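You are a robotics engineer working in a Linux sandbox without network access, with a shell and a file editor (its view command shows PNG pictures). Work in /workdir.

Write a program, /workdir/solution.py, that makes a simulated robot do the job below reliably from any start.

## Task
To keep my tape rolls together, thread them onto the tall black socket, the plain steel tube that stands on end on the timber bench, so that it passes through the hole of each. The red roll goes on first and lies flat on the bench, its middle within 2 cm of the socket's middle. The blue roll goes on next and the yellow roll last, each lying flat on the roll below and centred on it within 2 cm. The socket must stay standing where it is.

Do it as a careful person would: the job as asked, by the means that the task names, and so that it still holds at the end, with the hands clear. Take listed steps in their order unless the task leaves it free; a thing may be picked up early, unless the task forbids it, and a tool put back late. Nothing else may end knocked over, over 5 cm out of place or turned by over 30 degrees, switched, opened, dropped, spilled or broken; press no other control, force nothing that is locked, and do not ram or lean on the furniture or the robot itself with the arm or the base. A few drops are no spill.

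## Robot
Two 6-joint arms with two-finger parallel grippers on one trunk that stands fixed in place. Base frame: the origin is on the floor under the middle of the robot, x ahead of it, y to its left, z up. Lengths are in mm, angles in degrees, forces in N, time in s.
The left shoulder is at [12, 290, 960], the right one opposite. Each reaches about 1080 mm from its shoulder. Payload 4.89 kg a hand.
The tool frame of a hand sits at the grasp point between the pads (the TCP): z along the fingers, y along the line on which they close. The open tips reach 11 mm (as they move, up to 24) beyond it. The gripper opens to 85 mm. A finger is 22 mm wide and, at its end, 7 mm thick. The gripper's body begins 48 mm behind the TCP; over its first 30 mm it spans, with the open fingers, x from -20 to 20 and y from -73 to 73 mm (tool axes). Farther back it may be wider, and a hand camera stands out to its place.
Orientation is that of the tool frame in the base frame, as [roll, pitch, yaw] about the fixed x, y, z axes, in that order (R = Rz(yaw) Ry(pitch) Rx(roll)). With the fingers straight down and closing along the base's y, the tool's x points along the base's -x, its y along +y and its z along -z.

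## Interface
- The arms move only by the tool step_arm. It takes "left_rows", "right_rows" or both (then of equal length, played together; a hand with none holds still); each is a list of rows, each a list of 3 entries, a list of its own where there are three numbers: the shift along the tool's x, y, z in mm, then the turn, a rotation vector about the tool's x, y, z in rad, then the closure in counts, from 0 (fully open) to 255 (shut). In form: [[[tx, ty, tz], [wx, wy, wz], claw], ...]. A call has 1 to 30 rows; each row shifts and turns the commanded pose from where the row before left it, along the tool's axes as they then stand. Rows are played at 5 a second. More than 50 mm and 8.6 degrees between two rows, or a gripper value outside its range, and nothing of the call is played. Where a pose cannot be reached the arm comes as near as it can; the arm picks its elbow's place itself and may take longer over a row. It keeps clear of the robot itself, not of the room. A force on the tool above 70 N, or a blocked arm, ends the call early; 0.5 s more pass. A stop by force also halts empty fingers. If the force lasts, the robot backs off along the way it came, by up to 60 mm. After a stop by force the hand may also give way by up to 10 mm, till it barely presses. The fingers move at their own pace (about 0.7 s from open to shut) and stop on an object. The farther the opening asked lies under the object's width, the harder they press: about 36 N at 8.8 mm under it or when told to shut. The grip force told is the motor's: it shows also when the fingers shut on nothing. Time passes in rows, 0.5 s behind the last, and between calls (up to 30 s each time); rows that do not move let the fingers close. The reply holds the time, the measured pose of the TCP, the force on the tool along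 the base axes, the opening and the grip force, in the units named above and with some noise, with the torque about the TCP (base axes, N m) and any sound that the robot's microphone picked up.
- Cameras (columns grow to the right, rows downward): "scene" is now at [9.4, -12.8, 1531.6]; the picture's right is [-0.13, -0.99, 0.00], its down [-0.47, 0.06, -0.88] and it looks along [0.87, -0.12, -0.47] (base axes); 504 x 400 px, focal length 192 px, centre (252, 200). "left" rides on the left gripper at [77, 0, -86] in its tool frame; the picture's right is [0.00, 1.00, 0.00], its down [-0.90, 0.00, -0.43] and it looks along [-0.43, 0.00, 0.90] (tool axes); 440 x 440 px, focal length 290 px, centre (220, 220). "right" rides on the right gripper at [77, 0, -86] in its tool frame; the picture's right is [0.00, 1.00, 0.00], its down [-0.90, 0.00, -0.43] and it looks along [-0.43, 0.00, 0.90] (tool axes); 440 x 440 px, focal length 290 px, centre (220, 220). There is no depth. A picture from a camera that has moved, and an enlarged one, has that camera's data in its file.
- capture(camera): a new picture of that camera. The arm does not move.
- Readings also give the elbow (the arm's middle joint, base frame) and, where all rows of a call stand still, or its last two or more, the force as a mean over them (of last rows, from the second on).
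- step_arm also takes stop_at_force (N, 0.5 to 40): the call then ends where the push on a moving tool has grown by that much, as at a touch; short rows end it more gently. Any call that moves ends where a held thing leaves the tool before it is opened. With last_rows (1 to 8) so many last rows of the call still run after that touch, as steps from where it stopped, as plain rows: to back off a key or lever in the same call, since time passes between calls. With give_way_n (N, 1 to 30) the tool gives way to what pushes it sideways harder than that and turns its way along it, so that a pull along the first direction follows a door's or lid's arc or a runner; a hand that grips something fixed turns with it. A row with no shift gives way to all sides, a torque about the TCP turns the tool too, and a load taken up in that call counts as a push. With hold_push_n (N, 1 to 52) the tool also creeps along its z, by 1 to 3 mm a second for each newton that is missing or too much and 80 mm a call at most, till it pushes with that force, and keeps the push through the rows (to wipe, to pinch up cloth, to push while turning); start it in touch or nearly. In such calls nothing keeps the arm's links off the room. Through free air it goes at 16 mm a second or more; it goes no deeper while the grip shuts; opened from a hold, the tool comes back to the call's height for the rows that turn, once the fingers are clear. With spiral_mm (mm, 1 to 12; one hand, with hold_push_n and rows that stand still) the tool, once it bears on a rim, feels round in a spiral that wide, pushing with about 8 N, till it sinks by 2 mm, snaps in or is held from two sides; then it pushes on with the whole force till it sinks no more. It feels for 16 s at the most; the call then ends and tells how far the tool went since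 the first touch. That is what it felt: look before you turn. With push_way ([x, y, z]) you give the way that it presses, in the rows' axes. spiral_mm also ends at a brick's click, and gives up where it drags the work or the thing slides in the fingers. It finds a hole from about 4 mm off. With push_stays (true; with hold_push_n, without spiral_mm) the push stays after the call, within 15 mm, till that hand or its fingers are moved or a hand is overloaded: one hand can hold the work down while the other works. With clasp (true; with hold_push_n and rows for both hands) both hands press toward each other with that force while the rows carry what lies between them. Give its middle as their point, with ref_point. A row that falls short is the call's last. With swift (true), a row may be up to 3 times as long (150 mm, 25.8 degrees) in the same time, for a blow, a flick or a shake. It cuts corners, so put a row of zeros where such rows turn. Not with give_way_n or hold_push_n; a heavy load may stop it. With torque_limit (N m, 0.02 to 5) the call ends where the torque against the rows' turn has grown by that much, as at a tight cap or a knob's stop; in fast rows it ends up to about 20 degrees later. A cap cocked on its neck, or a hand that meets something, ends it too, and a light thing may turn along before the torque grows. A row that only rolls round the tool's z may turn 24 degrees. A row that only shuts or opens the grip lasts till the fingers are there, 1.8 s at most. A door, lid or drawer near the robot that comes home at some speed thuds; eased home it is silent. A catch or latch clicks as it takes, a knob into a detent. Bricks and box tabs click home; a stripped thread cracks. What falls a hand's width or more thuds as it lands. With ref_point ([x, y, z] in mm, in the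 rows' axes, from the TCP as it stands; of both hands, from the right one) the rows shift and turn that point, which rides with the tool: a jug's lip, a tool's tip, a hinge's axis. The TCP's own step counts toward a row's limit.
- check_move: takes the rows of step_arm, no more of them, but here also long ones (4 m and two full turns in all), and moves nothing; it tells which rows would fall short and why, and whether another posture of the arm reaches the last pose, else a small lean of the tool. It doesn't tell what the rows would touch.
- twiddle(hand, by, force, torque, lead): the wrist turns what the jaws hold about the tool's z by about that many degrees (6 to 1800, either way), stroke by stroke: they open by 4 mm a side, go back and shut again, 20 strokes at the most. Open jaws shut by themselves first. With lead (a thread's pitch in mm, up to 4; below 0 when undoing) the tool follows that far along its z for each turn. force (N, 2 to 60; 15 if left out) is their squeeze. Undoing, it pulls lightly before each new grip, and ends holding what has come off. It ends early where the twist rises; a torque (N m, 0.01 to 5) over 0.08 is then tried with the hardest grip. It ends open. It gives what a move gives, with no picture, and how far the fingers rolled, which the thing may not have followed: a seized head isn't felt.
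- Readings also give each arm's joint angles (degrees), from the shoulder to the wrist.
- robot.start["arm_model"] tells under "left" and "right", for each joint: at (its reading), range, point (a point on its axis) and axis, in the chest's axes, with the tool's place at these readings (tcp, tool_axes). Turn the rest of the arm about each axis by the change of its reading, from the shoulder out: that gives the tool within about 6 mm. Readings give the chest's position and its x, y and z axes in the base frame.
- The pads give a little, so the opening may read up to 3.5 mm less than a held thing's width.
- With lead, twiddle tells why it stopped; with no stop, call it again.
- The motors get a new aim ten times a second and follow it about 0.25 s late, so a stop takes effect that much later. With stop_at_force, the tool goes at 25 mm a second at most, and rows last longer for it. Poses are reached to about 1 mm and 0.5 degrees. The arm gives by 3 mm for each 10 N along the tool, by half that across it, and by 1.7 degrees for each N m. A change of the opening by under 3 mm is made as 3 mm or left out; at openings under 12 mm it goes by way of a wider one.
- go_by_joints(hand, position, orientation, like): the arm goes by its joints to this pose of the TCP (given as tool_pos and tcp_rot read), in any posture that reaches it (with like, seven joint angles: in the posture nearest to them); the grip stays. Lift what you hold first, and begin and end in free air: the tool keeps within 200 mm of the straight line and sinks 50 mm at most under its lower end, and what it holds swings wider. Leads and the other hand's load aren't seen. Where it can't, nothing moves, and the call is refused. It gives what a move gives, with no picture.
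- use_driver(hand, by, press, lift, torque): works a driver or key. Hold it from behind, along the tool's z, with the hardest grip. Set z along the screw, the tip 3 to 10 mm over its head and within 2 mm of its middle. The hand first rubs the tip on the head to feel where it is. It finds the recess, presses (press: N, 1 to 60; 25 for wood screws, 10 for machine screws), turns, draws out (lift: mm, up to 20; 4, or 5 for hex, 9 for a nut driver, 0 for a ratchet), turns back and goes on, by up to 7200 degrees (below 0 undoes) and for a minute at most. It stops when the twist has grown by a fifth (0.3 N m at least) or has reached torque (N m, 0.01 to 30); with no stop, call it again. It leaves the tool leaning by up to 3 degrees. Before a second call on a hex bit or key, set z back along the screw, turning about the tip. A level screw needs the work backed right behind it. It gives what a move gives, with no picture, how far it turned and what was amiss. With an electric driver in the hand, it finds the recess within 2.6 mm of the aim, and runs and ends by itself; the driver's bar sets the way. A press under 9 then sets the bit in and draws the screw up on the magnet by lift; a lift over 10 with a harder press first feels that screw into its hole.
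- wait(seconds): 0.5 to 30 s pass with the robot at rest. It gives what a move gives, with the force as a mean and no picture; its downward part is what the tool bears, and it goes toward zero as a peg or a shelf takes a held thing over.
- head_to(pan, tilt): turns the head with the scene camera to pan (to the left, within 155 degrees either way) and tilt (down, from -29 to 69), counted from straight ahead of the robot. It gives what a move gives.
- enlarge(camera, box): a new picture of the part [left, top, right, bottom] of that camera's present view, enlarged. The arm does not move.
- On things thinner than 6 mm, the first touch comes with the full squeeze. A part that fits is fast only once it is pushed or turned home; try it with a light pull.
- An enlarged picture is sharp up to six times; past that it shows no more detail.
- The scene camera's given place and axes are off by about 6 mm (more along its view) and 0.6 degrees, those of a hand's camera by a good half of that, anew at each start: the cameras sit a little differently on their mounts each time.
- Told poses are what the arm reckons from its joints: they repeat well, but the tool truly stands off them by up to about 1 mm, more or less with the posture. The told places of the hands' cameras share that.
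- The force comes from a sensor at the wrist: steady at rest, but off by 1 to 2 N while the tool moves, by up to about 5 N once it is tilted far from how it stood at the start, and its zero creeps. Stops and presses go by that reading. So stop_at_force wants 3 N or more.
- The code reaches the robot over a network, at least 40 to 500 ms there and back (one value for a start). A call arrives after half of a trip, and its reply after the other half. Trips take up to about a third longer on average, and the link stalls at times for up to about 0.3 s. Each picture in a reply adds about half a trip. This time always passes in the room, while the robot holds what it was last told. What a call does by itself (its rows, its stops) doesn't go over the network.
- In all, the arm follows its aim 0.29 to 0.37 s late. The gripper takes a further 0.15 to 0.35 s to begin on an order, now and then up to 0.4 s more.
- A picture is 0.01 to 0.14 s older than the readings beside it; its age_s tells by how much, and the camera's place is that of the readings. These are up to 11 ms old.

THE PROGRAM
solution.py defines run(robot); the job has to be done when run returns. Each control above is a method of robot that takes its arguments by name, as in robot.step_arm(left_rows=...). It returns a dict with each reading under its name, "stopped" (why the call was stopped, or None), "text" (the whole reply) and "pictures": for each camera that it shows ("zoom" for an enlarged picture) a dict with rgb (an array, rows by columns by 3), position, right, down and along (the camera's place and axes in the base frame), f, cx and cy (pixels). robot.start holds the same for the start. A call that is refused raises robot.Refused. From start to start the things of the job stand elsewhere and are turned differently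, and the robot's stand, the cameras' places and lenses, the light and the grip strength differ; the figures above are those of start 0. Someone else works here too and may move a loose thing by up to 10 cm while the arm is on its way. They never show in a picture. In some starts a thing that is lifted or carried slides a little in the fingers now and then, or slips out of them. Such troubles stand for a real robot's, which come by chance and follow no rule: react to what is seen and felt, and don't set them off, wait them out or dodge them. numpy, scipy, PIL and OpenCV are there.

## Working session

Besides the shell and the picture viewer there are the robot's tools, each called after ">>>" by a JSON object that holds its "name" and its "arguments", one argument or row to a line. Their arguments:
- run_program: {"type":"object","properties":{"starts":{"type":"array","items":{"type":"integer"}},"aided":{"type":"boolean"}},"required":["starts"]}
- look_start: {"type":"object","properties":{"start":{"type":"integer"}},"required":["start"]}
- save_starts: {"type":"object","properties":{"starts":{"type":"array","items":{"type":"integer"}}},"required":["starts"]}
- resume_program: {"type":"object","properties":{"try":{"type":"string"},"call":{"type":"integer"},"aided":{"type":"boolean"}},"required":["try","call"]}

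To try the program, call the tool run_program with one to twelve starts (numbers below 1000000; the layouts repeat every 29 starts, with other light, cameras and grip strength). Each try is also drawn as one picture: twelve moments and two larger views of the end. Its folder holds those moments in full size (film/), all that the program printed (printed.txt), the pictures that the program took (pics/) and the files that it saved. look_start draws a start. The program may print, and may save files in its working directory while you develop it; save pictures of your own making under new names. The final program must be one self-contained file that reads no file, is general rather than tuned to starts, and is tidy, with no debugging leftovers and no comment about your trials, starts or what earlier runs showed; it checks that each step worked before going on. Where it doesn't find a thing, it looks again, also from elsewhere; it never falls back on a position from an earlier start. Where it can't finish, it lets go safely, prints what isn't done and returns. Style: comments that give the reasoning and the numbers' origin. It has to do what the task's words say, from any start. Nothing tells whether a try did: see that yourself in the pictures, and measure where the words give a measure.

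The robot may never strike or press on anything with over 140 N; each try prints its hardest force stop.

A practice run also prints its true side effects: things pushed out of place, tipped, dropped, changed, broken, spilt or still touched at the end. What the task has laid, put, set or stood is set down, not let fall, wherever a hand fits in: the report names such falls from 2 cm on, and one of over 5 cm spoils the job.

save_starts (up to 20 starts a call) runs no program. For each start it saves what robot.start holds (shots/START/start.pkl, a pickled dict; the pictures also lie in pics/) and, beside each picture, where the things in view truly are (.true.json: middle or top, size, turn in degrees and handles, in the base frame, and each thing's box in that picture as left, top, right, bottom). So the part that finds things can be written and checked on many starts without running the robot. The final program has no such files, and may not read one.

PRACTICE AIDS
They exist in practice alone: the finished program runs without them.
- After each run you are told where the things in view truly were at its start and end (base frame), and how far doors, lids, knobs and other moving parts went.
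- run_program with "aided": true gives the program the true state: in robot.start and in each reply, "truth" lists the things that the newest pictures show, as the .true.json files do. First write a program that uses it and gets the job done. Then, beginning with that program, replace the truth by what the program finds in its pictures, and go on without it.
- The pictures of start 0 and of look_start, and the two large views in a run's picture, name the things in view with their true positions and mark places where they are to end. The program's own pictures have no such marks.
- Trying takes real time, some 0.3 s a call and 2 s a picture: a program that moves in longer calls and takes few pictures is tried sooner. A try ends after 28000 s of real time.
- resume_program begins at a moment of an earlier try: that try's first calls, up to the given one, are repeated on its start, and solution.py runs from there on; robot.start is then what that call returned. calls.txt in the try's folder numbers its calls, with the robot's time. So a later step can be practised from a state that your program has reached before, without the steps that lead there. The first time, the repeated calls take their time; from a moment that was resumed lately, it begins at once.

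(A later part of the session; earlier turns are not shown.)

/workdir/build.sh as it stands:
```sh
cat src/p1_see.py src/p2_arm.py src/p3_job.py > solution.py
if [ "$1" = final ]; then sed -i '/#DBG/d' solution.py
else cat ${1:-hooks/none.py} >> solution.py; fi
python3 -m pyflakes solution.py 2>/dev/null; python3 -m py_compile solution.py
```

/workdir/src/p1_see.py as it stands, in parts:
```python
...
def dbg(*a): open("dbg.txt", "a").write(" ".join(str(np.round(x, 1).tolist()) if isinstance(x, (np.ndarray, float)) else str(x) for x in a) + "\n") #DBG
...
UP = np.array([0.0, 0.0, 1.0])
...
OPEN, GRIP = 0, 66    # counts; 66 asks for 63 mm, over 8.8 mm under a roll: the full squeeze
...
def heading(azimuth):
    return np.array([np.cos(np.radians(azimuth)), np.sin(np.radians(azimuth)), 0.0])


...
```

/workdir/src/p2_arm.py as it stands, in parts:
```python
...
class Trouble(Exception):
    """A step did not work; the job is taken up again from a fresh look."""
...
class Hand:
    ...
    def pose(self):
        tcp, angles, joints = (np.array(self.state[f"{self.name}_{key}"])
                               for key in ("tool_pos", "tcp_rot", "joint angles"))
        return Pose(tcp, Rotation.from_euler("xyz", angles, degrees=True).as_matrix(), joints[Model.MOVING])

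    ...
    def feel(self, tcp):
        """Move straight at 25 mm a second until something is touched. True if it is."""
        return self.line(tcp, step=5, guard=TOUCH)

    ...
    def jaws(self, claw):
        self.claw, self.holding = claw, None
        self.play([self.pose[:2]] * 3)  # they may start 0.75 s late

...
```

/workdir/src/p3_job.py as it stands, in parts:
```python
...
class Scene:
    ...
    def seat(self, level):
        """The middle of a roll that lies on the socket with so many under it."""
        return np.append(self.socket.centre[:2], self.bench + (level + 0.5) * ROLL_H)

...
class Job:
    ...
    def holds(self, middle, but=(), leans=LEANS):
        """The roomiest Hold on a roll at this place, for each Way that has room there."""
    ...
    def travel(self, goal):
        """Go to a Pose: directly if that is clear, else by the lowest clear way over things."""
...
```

View /workdir/runs/013_start14/film.png

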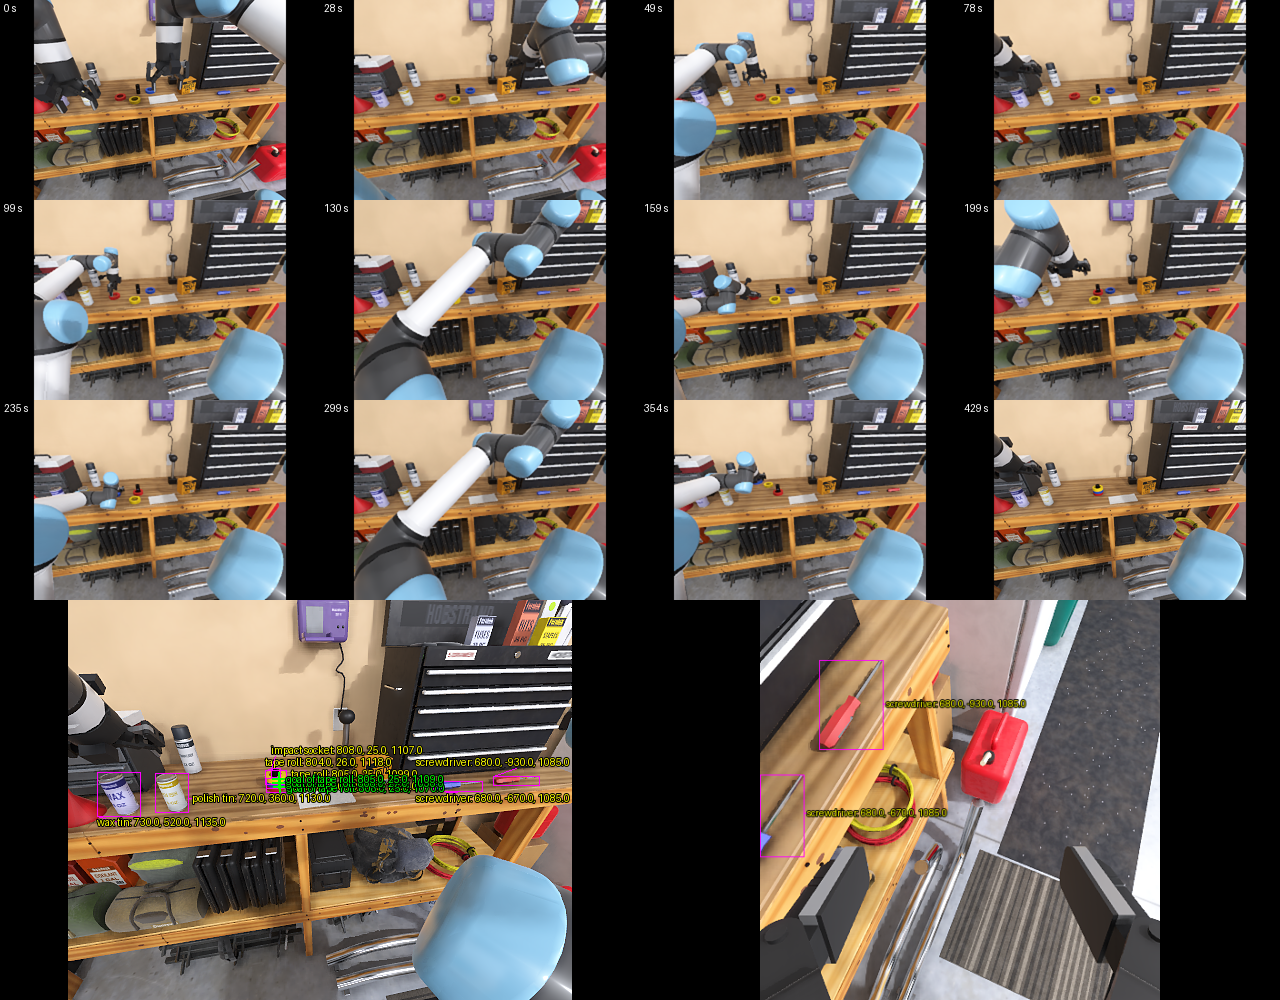

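```bash
cd /workdir && grep -H "^slip" runs/*/dbg.txt | sed 's/the commanded pose is now the measured one//; s/: the held thing left the tool;//' | cut -c1-150; sh build.sh; grep -n "HOOK" solution.py
```

```text
runs/009_start10/dbg.txt:slip stopped in row 8 (right hand)  63.4 [704.9, 198.3, 1191.0]
runs/009_start13/dbg.txt:slip stopped in row 5 (right hand)  63.2 [677.4, -47.2, 1158.8]
runs/009_start14/dbg.txt:slip stopped in row 8 (right hand)  63.1 [754.0, 155.8, 1191.2]
runs/009_start34/dbg.txt:slip stopped in row 9 (right hand)  63.1 [766.3, -191.4, 1191.7]
runs/009_start36/dbg.txt:slip stopped in row 9 (right hand)  63.2 [676.3, 148.6, 1191.4]
runs/009_start4/dbg.txt:slip stopped in row 9 (right hand)  63.2 [796.1, 198.0, 1192.0]
runs/009_start4/dbg.txt:slip stopped in row 7 (right hand)  63.2 [799.9, 195.7, 1189.9]
runs/010_start19/dbg.txt:slip stopped in row 7 (right hand)  63.2 [663.3, 157.5, 1184.0]
runs/010_start19/dbg.txt:slip stopped in row 8 (right hand)  63.2 [648.3, -34.4, 1190.2]
runs/011_start28/dbg.txt:slip stopped in row 7 (left hand)  63.2 [838.3, 221.8, 1169.4]
runs/011_start28/dbg.txt:slip stopped in row 7 (left hand)  63.2 [837.6, 222.3, 1172.2]
runs/013_start14/dbg.txt:slip stopped in row 18 (left hand)  63.1 [779.5, 197.8, 1108.5]
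runs/013_start14/dbg.txt:slip stopped in row 4 (left hand)  63.1 [807.1, 104.4, 1191.9]
947:        picks, places = HOOK(self, picks, places) #DBG
1023:def HOOK(job, picks, places): return picks, places
```

>>> {"name": "run_program", "arguments": {
  "starts": [5,31,33,35,37,38,39,40,41,42,43,44]
}}

```text
start 5: the program ran to its end; ended at 179 s after 85 calls; force stops 0; side effects: none; picture: runs/014_start5/film.png
truly, at the start (base frame, mm): tape roll middle [721.0, 149.0, 1079.0], turned 105.0 degrees; tape roll middle [770.0, -192.0, 1080.0], turned 75.0 degrees; tape roll middle [649.0, -79.0, 1080.0], turned 150.0 degrees; impact socket middle [860.0, -43.0, 1107.0], turned -90.0 degrees; shop rag middle [644.0, -250.0, 1071.0], its own corners [[591.0, -151.0, 1071.0], [599.0, -350.0, 1071.0], [604.0, -352.0, 1073.0], [592.0, -154.0, 1074.0]], 52% lying open; polish tin middle [670.0, 260.0, 1130.0], turned -90.0 degrees
truly, at the end (base frame, mm): tape roll middle [859.0, -42.0, 1080.0], turned 80.0 degrees; tape roll middle [858.0, -42.0, 1099.0], turned 79.0 degrees; tape roll middle [858.0, -42.0, 1118.0], turned 146.0 degrees; impact socket middle [860.0, -43.0, 1107.0], turned -90.0 degrees; shop rag middle [644.0, -250.0, 1071.0], its own corners [[591.0, -151.0, 1071.0], [599.0, -350.0, 1071.0], [604.0, -352.0, 1073.0], [592.0, -154.0, 1074.0]], 52% lying open; hardware pack middle [720.0, -450.0, 1125.0], turned -76.0 degrees; screwdriver middle [630.0, 740.0, 1084.0], turned -90.0 degrees; flashlight middle [683.0, 670.0, 1088.0], turned -90.0 degrees; funnel middle [670.0, 550.0, 1140.0], turned -90.0 degrees; tackle box lid latch middle [783.0, 550.0, 1295.0], turned to 0.0 degrees (shut 0.0, open 70.0); clamp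 middle [900.0, -385.0, 1195.0], turned -90.0 degrees
truly, parts that move: tackle box lid latch turns from 0 (shut) to 70 (open) degrees: 0 at the start, 0 to 0 on the way, 0 at the end; tackle box top drawer slides from 0 (shut) to 134 (open) mm: 0 at the start, 0 to 0 on the way, 0 at the end; tackle box second drawer slides from 0 (shut) to 134 (open) mm: 0 at the start, 0 to 0 on the way, 0 at the end; tackle box bottom drawer slides from 0 (shut) to 134 (open) mm: 0 at the start, 0 to 0 on the way, 0 at the end; black tool case lid turns from 0 (shut) to 105 (open) degrees: -0 at the start, -0 to -0 on the way, -0 at the end
Done: the red, blue and yellow rolls lie on the socket in that order.

start 31: the program ran to its end; ended at 227 s after 108 calls; force stops 0; side effects: none; picture: runs/014_start31/film.png
truly, at the start (base frame, mm): tape roll middle [716.0, 151.0, 1080.0], turned -140.0 degrees; tape roll middle [763.0, -186.0, 1079.0], turned 156.0 degrees; tape roll middle [644.0, -63.0, 1080.0], turned 97.0 degrees; impact socket middle [799.0, -58.0, 1107.0], turned -90.0 degrees; polish tin middle [670.0, 260.0, 1130.0], turned -90.0 degrees; shop rag middle [644.0, -250.0, 1071.0], its own corners [[591.0, -151.0, 1071.0], [599.0, -350.0, 1071.0], [604.0, -352.0, 1073.0], [592.0, -154.0, 1074.0]], 52% lying open
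truly, at the end (base frame, mm): tape roll middle [796.0, -59.0, 1080.0], turned -149.0 degrees; tape roll middle [796.0, -58.0, 1099.0], turned 161.0 degrees; tape roll middle [796.0, -58.0, 1118.0], turned 92.0 degrees; impact socket middle [799.0, -58.0, 1107.0], turned -90.0 degrees; shop rag middle [644.0, -250.0, 1071.0], its own corners [[591.0, -151.0, 1071.0], [599.0, -350.0, 1071.0], [604.0, -352.0, 1073.0], [592.0, -154.0, 1074.0]], 52% lying open; hardware pack middle [720.0, -450.0, 1125.0], turned -76.0 degrees; flashlight middle [683.0, 670.0, 1088.0], turned -90.0 degrees; funnel middle [670.0, 550.0, 1140.0], turned -90.0 degrees; tackle box lid latch middle [783.0, 550.0, 1295.0], turned to 0.0 degrees (shut 0.0, open 70.0)
truly, parts that move: tackle box lid latch turns from 0 (shut) to 70 (open) degrees: 0 at the start, 0 to 0 on the way, 0 at the end; tackle box second drawer slides from 0 (shut) to 134 (open) mm: 0 at the start, 0 to 0 on the way, 0 at the end; tackle box top drawer slides from 0 (shut) to 134 (open) mm: 0 at the start, 0 to 0 on the way, 0 at the end; tackle box bottom drawer slides from 0 (shut) to 134 (open) mm: 0 at the start, 0 to 0 on the way, 0 at the end; black tool case lid turns from 0 (shut) to 105 (open) degrees: -0 at the start, -0 to -0 on the way, -0 at the end
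the yellow roll slipped out of the fingers
Done: the red, blue and yellow rolls lie on the socket in that order.

start 33: the program ran to its end; ended at 170 s after 85 calls; force stops 0; side effects: none; picture: runs/014_start33/film.png
truly, at the start (base frame, mm): tape roll middle [799.0, 199.0, 1080.0], turned 75.0 degrees; tape roll middle [853.0, -115.0, 1080.0], turned 17.0 degrees; tape roll middle [708.0, -30.0, 1080.0], turned 143.0 degrees; impact socket middle [874.0, 10.0, 1107.0], turned -90.0 degrees; shop rag middle [694.0, -200.0, 1071.0], its own corners [[641.0, -101.0, 1071.0], [649.0, -300.0, 1071.0], [654.0, -302.0, 1073.0], [642.0, -104.0, 1074.0]], 52% lying open; polish tin middle [720.0, 310.0, 1130.0], turned -90.0 degrees
truly, at the end (base frame, mm): tape roll middle [873.0, 10.0, 1080.0], turned 36.0 degrees; tape roll middle [871.0, 10.0, 1099.0], turned 17.0 degrees; tape roll middle [872.0, 9.0, 1118.0], turned 142.0 degrees; impact socket middle [874.0, 10.0, 1107.0], turned -90.0 degrees; shop rag middle [694.0, -200.0, 1071.0], its own corners [[641.0, -101.0, 1071.0], [649.0, -300.0, 1071.0], [654.0, -302.0, 1073.0], [642.0, -104.0, 1074.0]], 52% lying open; hardware pack middle [770.0, -400.0, 1125.0], turned -76.0 degrees; screwdriver middle [680.0, 790.0, 1084.0], turned -90.0 degrees; funnel middle [720.0, 600.0, 1140.0], turned -90.0 degrees; flashlight middle [733.0, 720.0, 1088.0], turned -90.0 degrees
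truly, parts that move: tackle box second drawer slides from 0 (shut) to 134 (open) mm: 0 at the start, 0 to 0 on the way, 0 at the end; tackle box top drawer slides from 0 (shut) to 134 (open) mm: 0 at the start, 0 to 0 on the way, 0 at the end; tackle box lid latch turns from 0 (shut) to 70 (open) degrees: 0 at the start, 0 to 0 on the way, 0 at the end; tackle box bottom drawer slides from 0 (shut) to 134 (open) mm: 0 at the start, 0 to 0 on the way, 0 at the end; tackle box lid turns from 0 (shut) to 95 (open) degrees: -0 at the start, -0 to -0 on the way, -0 at the end; black tool case lid turns from 0 (shut) to 105 (open) degrees: -0 at the start, -0 to -0 on the way, -0 at the end
Done: the red, blue and yellow rolls lie on the socket in that order.

start 35: the program ran to its end; ended at 173 s after 85 calls; force stops 0; side effects: none; picture: runs/014_start35/film.png
truly, at the start (base frame, mm): tape roll middle [689.0, 243.0, 1080.0], turned 76.0 degrees; tape roll middle [807.0, -91.0, 1079.0], turned -138.0 degrees; tape roll middle [662.0, 8.0, 1080.0], turned 67.0 degrees; impact socket middle [930.0, -2.0, 1107.0], turned -90.0 degrees; shop rag middle [644.0, -150.0, 1071.0], its own corners [[591.0, -51.0, 1071.0], [599.0, -250.0, 1071.0], [604.0, -252.0, 1073.0], [592.0, -54.0, 1074.0]], 52% lying open; polish tin middle [670.0, 360.0, 1130.0], turned -90.0 degrees
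truly, at the end (base frame, mm): tape roll middle [928.0, -1.0, 1080.0], turned 45.0 degrees; tape roll middle [928.0, -2.0, 1099.0], turned -137.0 degrees; tape roll middle [928.0, -2.0, 1118.0], turned 57.0 degrees; impact socket middle [930.0, -2.0, 1107.0], turned -90.0 degrees; hardware pack middle [720.0, -350.0, 1125.0], turned -76.0 degrees; shop rag middle [644.0, -150.0, 1071.0], its own corners [[591.0, -51.0, 1071.0], [599.0, -250.0, 1071.0], [604.0, -252.0, 1073.0], [592.0, -54.0, 1074.0]], 52% lying open; funnel middle [670.0, 650.0, 1140.0], turned -90.0 degrees; flashlight middle [682.0, 770.0, 1088.0], turned -90.0 degrees; tackle box lid latch middle [783.0, 650.0, 1295.0], turned to 0.0 degrees (shut 0.0, open 70.0); wax tin middle [680.0, 520.0, 1135.0], turned -90.0 degrees; tape roll middle [823.0, -550.0, 1203.0], turned -90.0 degrees; clamp middle [900.0, -285.0, 1195.0], turned -90.0 degrees; screwdriver middle [630.0, -670.0, 1085.0], turned -90.0 degrees
truly, parts that move: tackle box top drawer slides from 0 (shut) to 134 (open) mm: 0 at the start, 0 to 0 on the way, 0 at the end; tackle box second drawer slides from 0 (shut) to 134 (open) mm: 0 at the start, 0 to 0 on the way, 0 at the end; tackle box bottom drawer slides from 0 (shut) to 134 (open) mm: 0 at the start, 0 to 0 on the way, 0 at the end; black tool case lid turns from 0 (shut) to 105 (open) degrees: -0 at the start, -0 to -0 on the way, -0 at the end; tackle box lid latch turns from 0 (shut) to 70 (open) degrees: 0 at the start, 0 to 0 on the way, 0 at the end
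Done: the red, blue and yellow rolls lie on the socket in that order.

start 37: the program ran to its end; ended at 160 s after 85 calls; force stops 0; side effects: none; picture: runs/014_start37/film.png
truly, at the start (base frame, mm): tape roll middle [747.0, 255.0, 1080.0], turned 63.0 degrees; timber bench middle part top [810.0, 590.0, 1070.0], turned -90.0 degrees; tape roll middle [797.0, -100.0, 1080.0], turned 128.0 degrees; tape roll middle [636.0, 1.0, 1080.0], turned -171.0 degrees; impact socket middle [817.0, 35.0, 1107.0], turned -90.0 degrees; shop rag middle [644.0, -150.0, 1071.0], its own corners [[591.0, -51.0, 1071.0], [599.0, -250.0, 1071.0], [604.0, -252.0, 1073.0], [592.0, -54.0, 1074.0]], 52% lying open; funnel middle [670.0, 650.0, 1140.0], turned -90.0 degrees; wax tin middle [680.0, 520.0, 1135.0], turned -90.0 degrees; flashlight middle [683.0, 770.0, 1088.0], turned -90.0 degrees; screwdriver middle [630.0, 840.0, 1084.0], turned -90.0 degrees; tackle box lid latch middle [783.0, 650.0, 1295.0], turned to 0.0 degrees (shut 0.0, open 70.0)
truly, at the end (base frame, mm): tape roll middle [815.0, 35.0, 1080.0], turned 39.0 degrees; timber bench middle part top [810.0, 590.0, 1070.0], turned -90.0 degrees; tape roll middle [814.0, 35.0, 1099.0], turned 134.0 degrees; tape roll middle [814.0, 36.0, 1118.0], turned -176.0 degrees; impact socket middle [817.0, 35.0, 1107.0], turned -90.0 degrees; hardware pack middle [720.0, -350.0, 1125.0], turned -76.0 degrees; shop rag middle [644.0, -150.0, 1071.0], its own corners [[591.0, -51.0, 1071.0], [599.0, -250.0, 1071.0], [604.0, -252.0, 1073.0], [592.0, -54.0, 1074.0]], 52% lying open; funnel middle [670.0, 650.0, 1140.0], turned -90.0 degrees; flashlight middle [683.0, 770.0, 1088.0],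 turned -90.0 degrees; screwdriver middle [630.0, 840.0, 1084.0], turned -90.0 degrees; tackle box lid latch middle [783.0, 650.0, 1295.0], turned to 0.0 degrees (shut 0.0, open 70.0); wax tin middle [680.0, 520.0, 1135.0], turned -90.0 degrees; tape roll middle [823.0, -550.0, 1203.0], turned -90.0 degrees; clamp middle [900.0, -285.0, 1195.0], turned -90.0 degrees; screwdriver middle [630.0, -670.0, 1085.0], turned -90.0 degrees
truly, parts that move: tackle box lid latch turns from 0 (shut) to 70 (open) degrees: 0 at the start, 0 to 0 on the way, 0 at the end; tackle box second drawer slides from 0 (shut) to 134 (open) mm: 0 at the start, 0 to 0 on the way, 0 at the end; tackle box top drawer slides from 0 (shut) to 134 (open) mm: 0 at the start, 0 to 0 on the way, 0 at the end; tackle box bottom drawer slides from 0 (shut) to 134 (open) mm: 0 at the start, 0 to 0 on the way, 0 at the end; black tool case lid turns from 0 (shut) to 105 (open) degrees: -0 at the start, -0 to -0 on the way, -0 at the end
Done: the red, blue and yellow rolls lie on the socket in that order.

start 38: the program ran to its end; ended at 175 s after 85 calls; force stops 0; side effects: none; picture: runs/014_start38/film.png
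truly, at the start (base frame, mm): tape roll middle [714.0, 183.0, 1080.0], turned 121.0 degrees; tape roll middle [770.0, -120.0, 1080.0], turned -90.0 degrees; tape roll middle [662.0, 38.0, 1080.0], turned 111.0 degrees; impact socket middle [880.0, -2.0, 1107.0], turned -90.0 degrees; shop rag middle [644.0, -200.0, 1071.0], its own corners [[591.0, -101.0, 1071.0], [599.0, -300.0, 1071.0], [604.0, -302.0, 1073.0], [592.0, -104.0, 1074.0]], 52% lying open; polish tin middle [670.0, 310.0, 1130.0], turned -90.0 degrees
truly, at the end (base frame, mm): tape roll middle [877.0, -3.0, 1080.0], turned 106.0 degrees; tape roll middle [877.0, -3.0, 1099.0], turned -85.0 degrees; tape roll middle [878.0, -2.0, 1118.0], turned 101.0 degrees; impact socket middle [880.0, -2.0, 1107.0], turned -90.0 degrees; shop rag middle [644.0, -200.0, 1071.0], its own corners [[591.0, -101.0, 1071.0], [599.0, -300.0, 1071.0], [604.0, -302.0, 1073.0], [592.0, -104.0, 1074.0]], 52% lying open; hardware pack middle [720.0, -400.0, 1125.0], turned -76.0 degrees; screwdriver middle [630.0, 790.0, 1084.0], turned -90.0 degrees; funnel middle [670.0, 600.0, 1140.0], turned -90.0 degrees; flashlight middle [682.0, 720.0, 1088.0], turned -90.0 degrees; tackle box lid latch middle [783.0, 600.0, 1295.0], turned to 0.0 degrees (shut 0.0, open 70.0); wax tin middle [680.0, 470.0, 1135.0], turned -90.0 degrees; clamp middle [900.0, -335.0, 1195.0], turned -90.0 degrees
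truly, parts that move: tackle box lid latch turns from 0 (shut) to 70 (open) degrees: 0 at the start, 0 to 0 on the way, 0 at the end; tackle box second drawer slides from 0 (shut) to 134 (open) mm: 0 at the start, 0 to 0 on the way, 0 at the end; tackle box top drawer slides from 0 (shut) to 134 (open) mm: 0 at the start, 0 to 0 on the way, 0 at the end; tackle box bottom drawer slides from 0 (shut) to 134 (open) mm: 0 at the start, 0 to 0 on the way, 0 at the end; black tool case lid turns from 0 (shut) to 105 (open) degrees: -0 at the start, -0 to -0 on the way, -0 at the end
Done: the red, blue and yellow rolls lie on the socket in that order.

start 39: the program ran to its end; ended at 154 s after 81 calls; force stops 0; side effects: none; picture: runs/014_start39/film.png
truly, at the start (base frame, mm): tape roll middle [708.0, 199.0, 1080.0], turned -121.0 degrees; tape roll middle [807.0, -148.0, 1080.0], turned 165.0 degrees; tape roll middle [658.0, 44.0, 1080.0], turned 83.0 degrees; impact socket middle [807.0, -34.0, 1107.0], turned -90.0 degrees; polish tin middle [670.0, 310.0, 1130.0], turned -90.0 degrees; shop rag middle [644.0, -200.0, 1071.0], its own corners [[591.0, -101.0, 1071.0], [599.0, -300.0, 1071.0], [604.0, -302.0, 1073.0], [592.0, -104.0, 1074.0]], 52% lying open
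truly, at the end (base frame, mm): tape roll middle [805.0, -34.0, 1080.0], turned 179.0 degrees; tape roll middle [803.0, -34.0, 1099.0], turned 170.0 degrees; tape roll middle [805.0, -34.0, 1118.0], turned 73.0 degrees; impact socket middle [807.0, -34.0, 1107.0], turned -90.0 degrees; shop rag middle [644.0, -200.0, 1071.0], its own corners [[591.0, -101.0, 1071.0], [599.0, -300.0, 1071.0], [604.0, -302.0, 1073.0], [592.0, -104.0, 1074.0]], 52% lying open; hardware pack middle [720.0, -400.0, 1125.0], turned -76.0 degrees; screwdriver middle [630.0, 790.0, 1084.0], turned -90.0 degrees; funnel middle [670.0, 600.0, 1140.0], turned -90.0 degrees; flashlight middle [683.0, 720.0, 1088.0], turned -90.0 degrees; tackle box lid latch middle [783.0, 600.0, 1295.0], turned to 0.0 degrees (shut 0.0, open 70.0); wax tin middle [680.0, 470.0, 1135.0], turned -90.0 degrees; clamp middle [900.0, -335.0, 1195.0], turned -90.0 degrees
truly, parts that move: tackle box lid latch turns from 0 (shut) to 70 (open) degrees: 0 at the start, 0 to 0 on the way, 0 at the end; tackle box second drawer slides from 0 (shut) to 134 (open) mm: 0 at the start, 0 to 0 on the way, 0 at the end; tackle box top drawer slides from 0 (shut) to 134 (open) mm: 0 at the start, 0 to 0 on the way, 0 at the end; tackle box bottom drawer slides from 0 (shut) to 134 (open) mm: 0 at the start, 0 to 0 on the way, 0 at the end; black tool case lid turns from 0 (shut) to 105 (open) degrees: -0 at the start, -0 to -0 on the way, -0 at the end
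Done: the red, blue and yellow rolls lie on the socket in that order.

start 40: the program ran to its end; ended at 149 s after 85 calls; force stops 0; side effects: none; picture: runs/014_start40/film.png
truly, at the start (base frame, mm): tape roll middle [756.0, 242.0, 1080.0], turned -48.0 degrees; timber bench middle part top [810.0, 590.0, 1070.0], turned -90.0 degrees; tape roll middle [787.0, -78.0, 1080.0], turned -97.0 degrees; tape roll middle [626.0, 30.0, 1080.0], turned 170.0 degrees; impact socket middle [824.0, 38.0, 1107.0], turned -90.0 degrees; shop rag middle [644.0, -150.0, 1071.0], its own corners [[591.0, -51.0, 1071.0], [599.0, -250.0, 1071.0], [604.0, -252.0, 1073.0], [592.0, -54.0, 1074.0]], 52% lying open; funnel middle [670.0, 650.0, 1140.0], turned -90.0 degrees; wax tin middle [680.0, 520.0, 1135.0], turned -90.0 degrees; flashlight middle [683.0, 770.0, 1088.0], turned -90.0 degrees; screwdriver middle [630.0, 840.0, 1084.0], turned -90.0 degrees; tackle box lid latch middle [783.0, 650.0, 1295.0], turned to 0.0 degrees (shut 0.0, open 70.0)
truly, at the end (base frame, mm): tape roll middle [823.0, 39.0, 1080.0], turned -93.0 degrees; timber bench middle part top [810.0, 590.0, 1070.0], turned -90.0 degrees; tape roll middle [821.0, 37.0, 1099.0], turned -97.0 degrees; tape roll middle [823.0, 38.0, 1118.0], turned 160.0 degrees; impact socket middle [824.0, 38.0, 1107.0], turned -90.0 degrees; hardware pack middle [720.0, -350.0, 1125.0], turned -76.0 degrees; shop rag middle [644.0, -150.0, 1071.0], its own corners [[591.0, -51.0, 1071.0], [599.0, -250.0, 1071.0], [604.0, -252.0, 1073.0], [592.0, -54.0, 1074.0]], 52% lying open; funnel middle [670.0, 650.0, 1140.0], turned -90.0 degrees; flashlight middle [683.0, 770.0, 1088.0],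 turned -90.0 degrees; screwdriver middle [630.0, 840.0, 1084.0], turned -90.0 degrees; tackle box lid latch middle [783.0, 650.0, 1295.0], turned to 0.0 degrees (shut 0.0, open 70.0); wax tin middle [680.0, 520.0, 1135.0], turned -90.0 degrees; tape roll middle [823.0, -550.0, 1203.0], turned -90.0 degrees; clamp middle [900.0, -285.0, 1195.0], turned -90.0 degrees; screwdriver middle [630.0, -670.0, 1085.0], turned -90.0 degrees
truly, parts that move: tackle box lid latch turns from 0 (shut) to 70 (open) degrees: 0 at the start, 0 to 0 on the way, 0 at the end; tackle box second drawer slides from 0 (shut) to 134 (open) mm: 0 at the start, 0 to 0 on the way, 0 at the end; tackle box top drawer slides from 0 (shut) to 134 (open) mm: 0 at the start, 0 to 0 on the way, 0 at the end; tackle box bottom drawer slides from 0 (shut) to 134 (open) mm: 0 at the start, 0 to 0 on the way, 0 at the end; black tool case lid turns from 0 (shut) to 105 (open) degrees: -0 at the start, -0 to -0 on the way, -0 at the end
Done: the red, blue and yellow rolls lie on the socket in that order.

start 41: the program ran to its end; ended at 156 s after 81 calls; force stops 0; side effects: none; picture: runs/014_start41/film.png
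truly, at the start (base frame, mm): tape roll middle [746.0, 160.0, 1080.0], turned 10.0 degrees; tape roll middle [770.0, -170.0, 1080.0], turned -90.0 degrees; tape roll middle [663.0, -75.0, 1080.0], turned -111.0 degrees; impact socket middle [865.0, -52.0, 1107.0], turned -90.0 degrees; polish tin middle [670.0, 260.0, 1130.0], turned -90.0 degrees; shop rag middle [644.0, -250.0, 1071.0], its own corners [[591.0, -151.0, 1071.0], [599.0, -350.0, 1071.0], [604.0, -352.0, 1073.0], [592.0, -154.0, 1074.0]], 52% lying open
truly, at the end (base frame, mm): tape roll middle [864.0, -51.0, 1080.0], turned -20.0 degrees; tape roll middle [861.0, -51.0, 1099.0], turned -86.0 degrees; tape roll middle [862.0, -53.0, 1118.0], turned -116.0 degrees; impact socket middle [865.0, -52.0, 1107.0], turned -90.0 degrees; shop rag middle [644.0, -250.0, 1071.0], its own corners [[591.0, -151.0, 1071.0], [599.0, -350.0, 1071.0], [604.0, -352.0, 1073.0], [592.0, -154.0, 1074.0]], 52% lying open; hardware pack middle [720.0, -450.0, 1125.0], turned -76.0 degrees; screwdriver middle [630.0, 740.0, 1084.0], turned -90.0 degrees; flashlight middle [683.0, 670.0, 1088.0], turned -90.0 degrees; funnel middle [670.0, 550.0, 1140.0], turned -90.0 degrees; tackle box lid latch middle [783.0, 550.0, 1295.0], turned to 0.0 degrees (shut 0.0, open 70.0)
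truly, parts that move: tackle box lid latch turns from 0 (shut) to 70 (open) degrees: 0 at the start, 0 to 0 on the way, 0 at the end; tackle box second drawer slides from 0 (shut) to 134 (open) mm: 0 at the start, 0 to 0 on the way, 0 at the end; tackle box top drawer slides from 0 (shut) to 134 (open) mm: 0 at the start, 0 to 0 on the way, 0 at the end; tackle box bottom drawer slides from 0 (shut) to 134 (open) mm: 0 at the start, 0 to 0 on the way, 0 at the end; tackle box lid turns from 0 (shut) to 95 (open) degrees: -0 at the start, -0 to -0 on the way, -0 at the end; black tool case lid turns from 0 (shut) to 105 (open) degrees: -0 at the start, -0 to -0 on the way, -0 at the end
Done: the red, blue and yellow rolls lie on the socket in that order.

start 42: the program ran to its end; ended at 165 s after 83 calls; force stops 0; side effects: none; picture: runs/014_start42/film.png
truly, at the start (base frame, mm): tape roll middle [711.0, 188.0, 1080.0], turned -84.0 degrees; tape roll middle [764.0, -207.0, 1080.0], turned -49.0 degrees; tape roll middle [680.0, -47.0, 1080.0], turned -85.0 degrees; impact socket middle [856.0, -17.0, 1107.0], turned -90.0 degrees; shop rag middle [644.0, -200.0, 1071.0], its own corners [[591.0, -101.0, 1071.0], [599.0, -300.0, 1071.0], [604.0, -302.0, 1073.0], [592.0, -104.0, 1074.0]], 52% lying open; polish tin middle [670.0, 310.0, 1130.0], turned -90.0 degrees
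truly, at the end (base frame, mm): tape roll middle [854.0, -17.0, 1080.0], turned -104.0 degrees; tape roll middle [853.0, -17.0, 1099.0], turned -34.0 degrees; tape roll middle [854.0, -17.0, 1118.0], turned -85.0 degrees; impact socket middle [856.0, -17.0, 1107.0], turned -90.0 degrees; shop rag middle [644.0, -200.0, 1071.0], its own corners [[591.0, -101.0, 1071.0], [599.0, -300.0, 1071.0], [604.0, -302.0, 1073.0], [592.0, -104.0, 1074.0]], 52% lying open; hardware pack middle [720.0, -400.0, 1125.0], turned -76.0 degrees; screwdriver middle [630.0, 790.0, 1084.0], turned -90.0 degrees; funnel middle [670.0, 600.0, 1140.0], turned -90.0 degrees; flashlight middle [683.0, 720.0, 1088.0], turned -90.0 degrees; tackle box lid latch middle [783.0, 600.0, 1295.0], turned to 0.0 degrees (shut 0.0, open 70.0); wax tin middle [680.0, 470.0, 1135.0], turned -90.0 degrees; clamp middle [900.0, -335.0, 1195.0], turned -90.0 degrees
truly, parts that move: tackle box lid latch turns from 0 (shut) to 70 (open) degrees: 0 at the start, 0 to 0 on the way, 0 at the end; tackle box top drawer slides from 0 (shut) to 134 (open) mm: 0 at the start, 0 to 0 on the way, 0 at the end; tackle box second drawer slides from 0 (shut) to 134 (open) mm: 0 at the start, 0 to 0 on the way, 0 at the end; tackle box bottom drawer slides from 0 (shut) to 134 (open) mm: 0 at the start, 0 to 0 on the way, 0 at the end; black tool case lid turns from 0 (shut) to 105 (open) degrees: -0 at the start, -0 to -0 on the way, -0 at the end
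Done: the red, blue and yellow rolls lie on the socket in that order.

start 43: the program ran to its end; ended at 277 s after 148 calls; force stops 0; side effects: none; picture: runs/014_start43/film.png
truly, at the start (base frame, mm): tape roll middle [758.0, 156.0, 1080.0], turned 92.0 degrees; tape roll middle [820.0, -70.0, 1080.0], turned -90.0 degrees; tape roll middle [700.0, 50.0, 1080.0], turned -90.0 degrees; impact socket middle [808.0, 25.0, 1107.0], turned -90.0 degrees; shop rag middle [694.0, -150.0, 1071.0], its own corners [[641.0, -51.0, 1071.0], [649.0, -250.0, 1071.0], [654.0, -252.0, 1073.0], [642.0, -54.0, 1074.0]], 52% lying open
truly, at the end (base frame, mm): tape roll middle [806.0, 25.0, 1080.0], turned 32.0 degrees; tape roll middle [806.0, 24.0, 1099.0], turned -100.0 degrees; tape roll middle [805.0, 25.0, 1118.0], turned -97.0 degrees; impact socket middle [808.0, 25.0, 1107.0], turned -90.0 degrees; hardware pack middle [770.0, -350.0, 1125.0], turned -76.0 degrees; shop rag middle [694.0, -150.0, 1071.0], its own corners [[641.0, -51.0, 1071.0], [649.0, -250.0, 1071.0], [654.0, -252.0, 1073.0], [642.0, -54.0, 1074.0]], 52% lying open; funnel middle [720.0, 650.0, 1140.0], turned -90.0 degrees; flashlight middle [733.0, 770.0, 1088.0], turned -90.0 degrees; wax tin middle [730.0, 520.0, 1135.0], turned -90.0 degrees
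truly, parts that move: black tool case lid turns from 0 (shut) to 105 (open) degrees: -0 at the start, -0 to -0 on the way, -0 at the end
the red roll slipped out of the fingers
the red roll slipped out of the fingers
the yellow roll slipped out of the fingers
Done: the red, blue and yellow rolls lie on the socket in that order.

start 44: the program ran to its end; ended at 162 s after 83 calls; force stops 0; side effects: none; picture: runs/014_start44/film.png
truly, at the start (base frame, mm): tape roll middle [722.0, 195.0, 1080.0], turned -167.0 degrees; tape roll middle [785.0, -139.0, 1080.0], turned 5.0 degrees; tape roll middle [668.0, -25.0, 1080.0], turned -95.0 degrees; impact socket middle [844.0, 2.0, 1107.0], turned -90.0 degrees; shop rag middle [644.0, -200.0, 1071.0], its own corners [[591.0, -101.0, 1071.0], [599.0, -300.0, 1071.0], [604.0, -302.0, 1073.0], [592.0, -104.0, 1074.0]], 52% lying open; polish tin middle [670.0, 310.0, 1130.0], turned -90.0 degrees
truly, at the end (base frame, mm): tape roll middle [843.0, 2.0, 1080.0], turned 173.0 degrees; tape roll middle [842.0, 2.0, 1099.0], turned 15.0 degrees; tape roll middle [842.0, 2.0, 1118.0], turned -99.0 degrees; impact socket middle [844.0, 2.0, 1107.0], turned -90.0 degrees; shop rag middle [644.0, -200.0, 1071.0], its own corners [[591.0, -101.0, 1071.0], [599.0, -300.0, 1071.0], [604.0, -302.0, 1073.0], [592.0, -104.0, 1074.0]], 52% lying open; hardware pack middle [720.0, -400.0, 1125.0], turned -76.0 degrees; screwdriver middle [630.0, 790.0, 1084.0], turned -90.0 degrees; funnel middle [670.0, 600.0, 1140.0], turned -90.0 degrees; flashlight middle [683.0, 720.0, 1088.0], turned -90.0 degrees; tackle box lid latch middle [783.0, 600.0, 1295.0], turned to 0.0 degrees (shut 0.0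, open 70.0); wax tin middle [680.0, 470.0, 1135.0], turned -90.0 degrees; clamp middle [900.0, -335.0, 1195.0], turned -90.0 degrees
truly, parts that move: tackle box lid latch turns from 0 (shut) to 70 (open) degrees: 0 at the start, 0 to 0 on the way, 0 at the end; tackle box top drawer slides from 0 (shut) to 134 (open) mm: 0 at the start, 0 to 0 on the way, 0 at the end; tackle box second drawer slides from 0 (shut) to 134 (open) mm: 0 at the start, 0 to 0 on the way, 0 at the end; tackle box bottom drawer slides from 0 (shut) to 134 (open) mm: 0 at the start, 0 to 0 on the way, 0 at the end; black tool case lid turns from 0 (shut) to 105 (open) degrees: -0 at the start, -0 to -0 on the way, -0 at the end
Done: the red, blue and yellow rolls lie on the socket in that order.
```

```bash
cd /workdir && grep -H "^slip" runs/014*/dbg.txt | sed 's/the commanded pose is now the measured one//; s/: the held thing left the tool;//' | cut -c1-150
cat > hooks/lean.py <<'E'
# staged landings: red is let go half over yellow; blue is let go against the stack
def HOOK(job, picks, places): return picks, places
N = set()
_thread = Job.thread
def thread(self, hold):
    hand, scene, n = self.hand, self.scene, len(self.scene.stack)
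    if n < 2 and n not in N:
        N.add(n)
        other = scene.loose["yellow"].centre if n == 0 else scene.seat(0)
        rng = np.random.default_rng(int(hand.pose.tcp[1] ** 2))
        for a in rng.uniform(0, 360, 60):
            spot = other + (rng.uniform(35, 62) if n == 0 else rng.uniform(58, 66)) * heading(a) + UP * 26
            h = self.holds(spot).get(self.way)
            if h and spot[0] > 640:
                dbg("STAGE", spot, float(a))
                self.travel(h.high)
                hand.feel(h.low.tcp)
                hand.jaws(OPEN)
                raise Trouble("staged landing")
    _thread(self, hold)
Job.thread = thread
E
sh build.sh hooks/lean.py
```

```text
runs/014_start31/dbg.txt:slip stopped in row 5 (right hand)  63.3 [756.1, -56.3, 1197.1]
runs/014_start43/dbg.txt:slip stopped in row 5 (right hand)  63.2 [755.1, 156.6, 1150.6]
runs/014_start43/dbg.txt:slip stopped in row 4 (right hand)  63.2 [786.1, 107.9, 1181.4]
runs/014_start43/dbg.txt:slip stopped in row 9 (right hand)  63.2 [696.8, 49.5, 1190.2]
```

>>> {"name": "run_program", "arguments": {
  "starts": [0,3,8,9]
}}

```text
start 0: the program ran to its end; ended at 563 s after 240 calls; force stops 0; side effects: none; picture: runs/015_start0/film.png
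truly, at the start (base frame, mm): tape roll middle [772.0, 176.0, 1080.0], turned 97.0 degrees; tape roll middle [792.0, -167.0, 1080.0], turned 116.0 degrees; tape roll middle [650.0, 0.0, 1080.0], turned -90.0 degrees; impact socket middle [749.0, -19.0, 1107.0], turned -90.0 degrees; polish tin middle [670.0, 310.0, 1130.0], turned -90.0 degrees; shop rag middle [644.0, -200.0, 1071.0], its own corners [[591.0, -101.0, 1071.0], [599.0, -300.0, 1071.0], [604.0, -302.0, 1073.0], [592.0, -104.0, 1074.0]], 52% lying open
truly, at the end (base frame, mm): tape roll middle [750.0, -18.0, 1080.0], turned 115.0 degrees; timber bench middle part top [810.0, 540.0, 1070.0], turned -90.0 degrees; tape roll middle [747.0, -18.0, 1099.0], turned 81.0 degrees; tape roll middle [747.0, -18.0, 1118.0], turned -98.0 degrees; impact socket middle [750.0, -19.0, 1107.0], turned -90.0 degrees; shop rag middle [644.0, -200.0, 1071.0], its own corners [[591.0, -101.0, 1071.0], [599.0, -300.0, 1071.0], [604.0, -302.0, 1073.0], [592.0, -104.0, 1074.0]], 52% lying open; hardware pack middle [720.0, -400.0, 1125.0], turned -76.0 degrees; screwdriver middle [630.0, 790.0, 1084.0], turned -90.0 degrees; funnel middle [670.0, 600.0, 1140.0], turned -90.0 degrees; flashlight middle [683.0, 720.0, 1088.0], turned -90.0 degrees; tackle box lid latch middle [783.0, 600.0, 1295.0], turned to 0.0 degrees (shut 0.0, open 70.0); wax tin middle [680.0, 470.0, 1135.0], turned -90.0 degrees; clamp middle [900.0, -335.0, 1195.0], turned -90.0 degrees
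truly, parts that move: tackle box lid latch turns from 0 (shut) to 70 (open) degrees: 0 at the start, 0 to 0 on the way, 0 at the end; tackle box second drawer slides from 0 (shut) to 134 (open) mm: 0 at the start, 0 to 0 on the way, 0 at the end; tackle box top drawer slides from 0 (shut) to 134 (open) mm: 0 at the start, 0 to 0 on the way, 0 at the end; tackle box bottom drawer slides from 0 (shut) to 134 (open) mm: 0 at the start, 0 to 0 on the way, 0 at the end; black chest third drawer slides from 0 (shut) to 213 (open) mm: 0 at the start, 0 to 0 on the way, 0 at the end; black chest fourth drawer slides from 0 (shut) to 213 (open) mm: 0 at the start, 0 to 0 on the way, 0 at the end; black tool case lid turns from 0 (shut) to 105 (open) degrees: -0 at the start, -0 to -0 on the way, -0 at the end
the red roll slipped out of the fingers
staged landing
the red roll hangs askew in the fingers
the red roll slipped out of the fingers
staged landing
the blue roll hangs askew in the fingers
Done: the red, blue and yellow rolls lie on the socket in that order.

start 3: the program ran to its end; ended at 419 s after 185 calls; force stops 0; side effects: none; picture: runs/015_start3/film.png
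truly, at the start (base frame, mm): tape roll middle [684.0, 117.0, 1079.0], turned 44.0 degrees; tape roll middle [808.0, -279.0, 1080.0], turned -95.0 degrees; tape roll middle [651.0, -75.0, 1080.0], turned 180.0 degrees; impact socket middle [908.0, -98.0, 1107.0], turned -90.0 degrees; shop rag middle [644.0, -250.0, 1071.0], its own corners [[591.0, -151.0, 1071.0], [599.0, -350.0, 1071.0], [604.0, -352.0, 1073.0], [592.0, -154.0, 1074.0]], 52% lying open; polish tin middle [670.0, 260.0, 1130.0], turned -90.0 degrees
truly, at the end (base frame, mm): tape roll middle [908.0, -99.0, 1080.0], turned 68.0 degrees; tape roll middle [904.0, -98.0, 1099.0], turned -72.0 degrees; tape roll middle [906.0, -98.0, 1118.0], turned 170.0 degrees; impact socket middle [908.0, -98.0, 1107.0], turned -90.0 degrees; shop rag middle [644.0, -250.0, 1071.0], its own corners [[591.0, -151.0, 1071.0], [599.0, -350.0, 1071.0], [604.0, -352.0, 1073.0], [592.0, -154.0, 1074.0]], 52% lying open; hardware pack middle [720.0, -450.0, 1125.0], turned -76.0 degrees; screwdriver middle [630.0, 740.0, 1084.0], turned -90.0 degrees; flashlight middle [683.0, 670.0, 1088.0], turned -90.0 degrees; funnel middle [670.0, 550.0, 1140.0], turned -90.0 degrees; tackle box lid latch middle [783.0, 550.0, 1295.0], turned to 0.0 degrees (shut 0.0, open 70.0); bit holder middle [630.0, 950.0, 1082.0], turned -90.0 degrees; clamp middle [900.0, -385.0, 1195.0], turned -90.0 degrees
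truly, parts that move: tackle box lid latch turns from 0 (shut) to 70 (open) degrees: 0 at the start, 0 to 0 on the way, 0 at the end; black tool case lid turns from 0 (shut) to 105 (open) degrees: -0 at the start, -0 to -0 on the way, -0 at the end
staged landing
the red roll hangs askew in the fingers
staged landing
the blue roll hangs askew in the fingers
Done: the red, blue and yellow rolls lie on the socket in that order.

start 8: the program ran to its end; ended at 356 s after 153 calls; force stops 0; side effects: none; picture: runs/015_start8/film.png
truly, at the start (base frame, mm): tape roll middle [747.0, 255.0, 1080.0], turned 63.0 degrees; tape roll middle [797.0, -100.0, 1080.0], turned 128.0 degrees; tape roll middle [636.0, 1.0, 1080.0], turned -171.0 degrees; impact socket middle [817.0, 35.0, 1107.0], turned -90.0 degrees; shop rag middle [644.0, -150.0, 1071.0], its own corners [[591.0, -51.0, 1071.0], [599.0, -250.0, 1071.0], [604.0, -252.0, 1073.0], [592.0, -54.0, 1074.0]], 52% lying open; polish tin middle [670.0, 360.0, 1130.0], turned -90.0 degrees
truly, at the end (base frame, mm): tape roll middle [814.0, 35.0, 1080.0], turned 95.0 degrees; tape roll middle [814.0, 37.0, 1099.0], turned 171.0 degrees; tape roll middle [814.0, 37.0, 1118.0], turned -176.0 degrees; impact socket middle [817.0, 35.0, 1107.0], turned -90.0 degrees; hardware pack middle [720.0, -350.0, 1125.0], turned -76.0 degrees; shop rag middle [644.0, -150.0, 1071.0], its own corners [[591.0, -51.0, 1071.0], [599.0, -250.0, 1071.0], [604.0, -252.0, 1073.0], [592.0, -54.0, 1074.0]], 52% lying open; funnel middle [670.0, 650.0, 1140.0], turned -90.0 degrees; flashlight middle [683.0, 770.0, 1088.0], turned -90.0 degrees; screwdriver middle [630.0, 840.0, 1084.0], turned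 -90.0 degrees; tackle box lid latch middle [783.0, 650.0, 1295.0], turned to 0.0 degrees (shut 0.0, open 70.0); wax tin middle [680.0, 520.0, 1135.0], turned -90.0 degrees; tape roll middle [823.0, -550.0, 1203.0], turned -90.0 degrees; clamp middle [900.0, -285.0, 1195.0], turned -90.0 degrees; screwdriver middle [630.0, -670.0, 1085.0], turned -90.0 degrees
truly, parts that move: tackle box lid latch turns from 0 (shut) to 70 (open) degrees: 0 at the start, 0 to 0 on the way, 0 at the end; tackle box top drawer slides from 0 (shut) to 134 (open) mm: 0 at the start, 0 to 0 on the way, 0 at the end; tackle box second drawer slides from 0 (shut) to 134 (open) mm: 0 at the start, 0 to 0 on the way, 0 at the end; tackle box bottom drawer slides from 0 (shut) to 134 (open) mm: 0 at the start, 0 to 0 on the way, 0 at the end; tackle box lid turns from 0 (shut) to 95 (open) degrees: -0 at the start, -0 to -0 on the way, -0 at the end; black tool case lid turns from 0 (shut) to 105 (open) degrees: -0 at the start, -0 to -0 on the way, -0 at the end
staged landing
the red roll is not where it was
staged landing
Done: the red, blue and yellow rolls lie on the socket in that order.

start 9: the program ran to its end; ended at 357 s after 155 calls; force stops 0; side effects: none; picture: runs/015_start9/film.png
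truly, at the start (base frame, mm): tape roll middle [714.0, 183.0, 1080.0], turned 121.0 degrees; tape roll middle [770.0, -120.0, 1080.0], turned -90.0 degrees; tape roll middle [662.0, 38.0, 1080.0], turned 111.0 degrees; impact socket middle [880.0, -2.0, 1107.0], turned -90.0 degrees; shop rag middle [644.0, -200.0, 1071.0], its own corners [[591.0, -101.0, 1071.0], [599.0, -300.0, 1071.0], [604.0, -302.0, 1073.0], [592.0, -104.0, 1074.0]], 52% lying open; polish tin middle [670.0, 310.0, 1130.0], turned -90.0 degrees
truly, at the end (base frame, mm): tape roll middle [877.0, -1.0, 1080.0], turned 172.0 degrees; timber bench middle part top [810.0, 540.0, 1070.0], turned -90.0 degrees; tape roll middle [815.0, -7.0, 1091.0], turned -90.0 degrees; tape roll middle [662.0, 37.0, 1080.0], turned 112.0 degrees; impact socket middle [880.0, -2.0, 1107.0], turned -90.0 degrees; shop rag middle [644.0, -200.0, 1071.0], its own corners [[591.0, -101.0, 1071.0], [599.0, -300.0, 1071.0], [604.0, -302.0, 1073.0], [592.0, -104.0, 1074.0]], 52% lying open; hardware pack middle [720.0, -400.0, 1125.0], turned -76.0 degrees; screwdriver middle [630.0, 790.0, 1084.0], turned -90.0 degrees; funnel middle [670.0, 600.0, 1140.0], turned -90.0 degrees; flashlight middle [683.0, 720.0, 1088.0], turned -90.0 degrees; tackle box lid latch middle [783.0, 600.0, 1295.0], turned to 0.0 degrees (shut 0.0, open 70.0); wax tin middle [680.0, 470.0, 1135.0], turned -90.0 degrees; clamp middle [900.0, -335.0, 1195.0], turned -90.0 degrees
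truly, parts that move: tackle box lid latch turns from 0 (shut) to 70 (open) degrees: 0 at the start, 0 to 0 on the way, 0 at the end; tackle box second drawer slides from 0 (shut) to 134 (open) mm: 0 at the start, 0 to 0 on the way, 0 at the end; tackle box top drawer slides from 0 (shut) to 134 (open) mm: 0 at the start, 0 to 0 on the way, 0 at the end; tackle box bottom drawer slides from 0 (shut) to 134 (open) mm: 0 at the start, 0 to 0 on the way, 0 at the end; black tool case lid turns from 0 (shut) to 105 (open) degrees: -0 at the start, -0 to -0 on the way, -0 at the end; black chest third drawer slides from 0 (shut) to 213 (open) mm: 0 at the start, 0 to 0 on the way, 0 at the end
staged landing
staged landing
not found: socket, red
not found: socket, red
Not done: these rolls were not seen on the socket: blue, yellow
```

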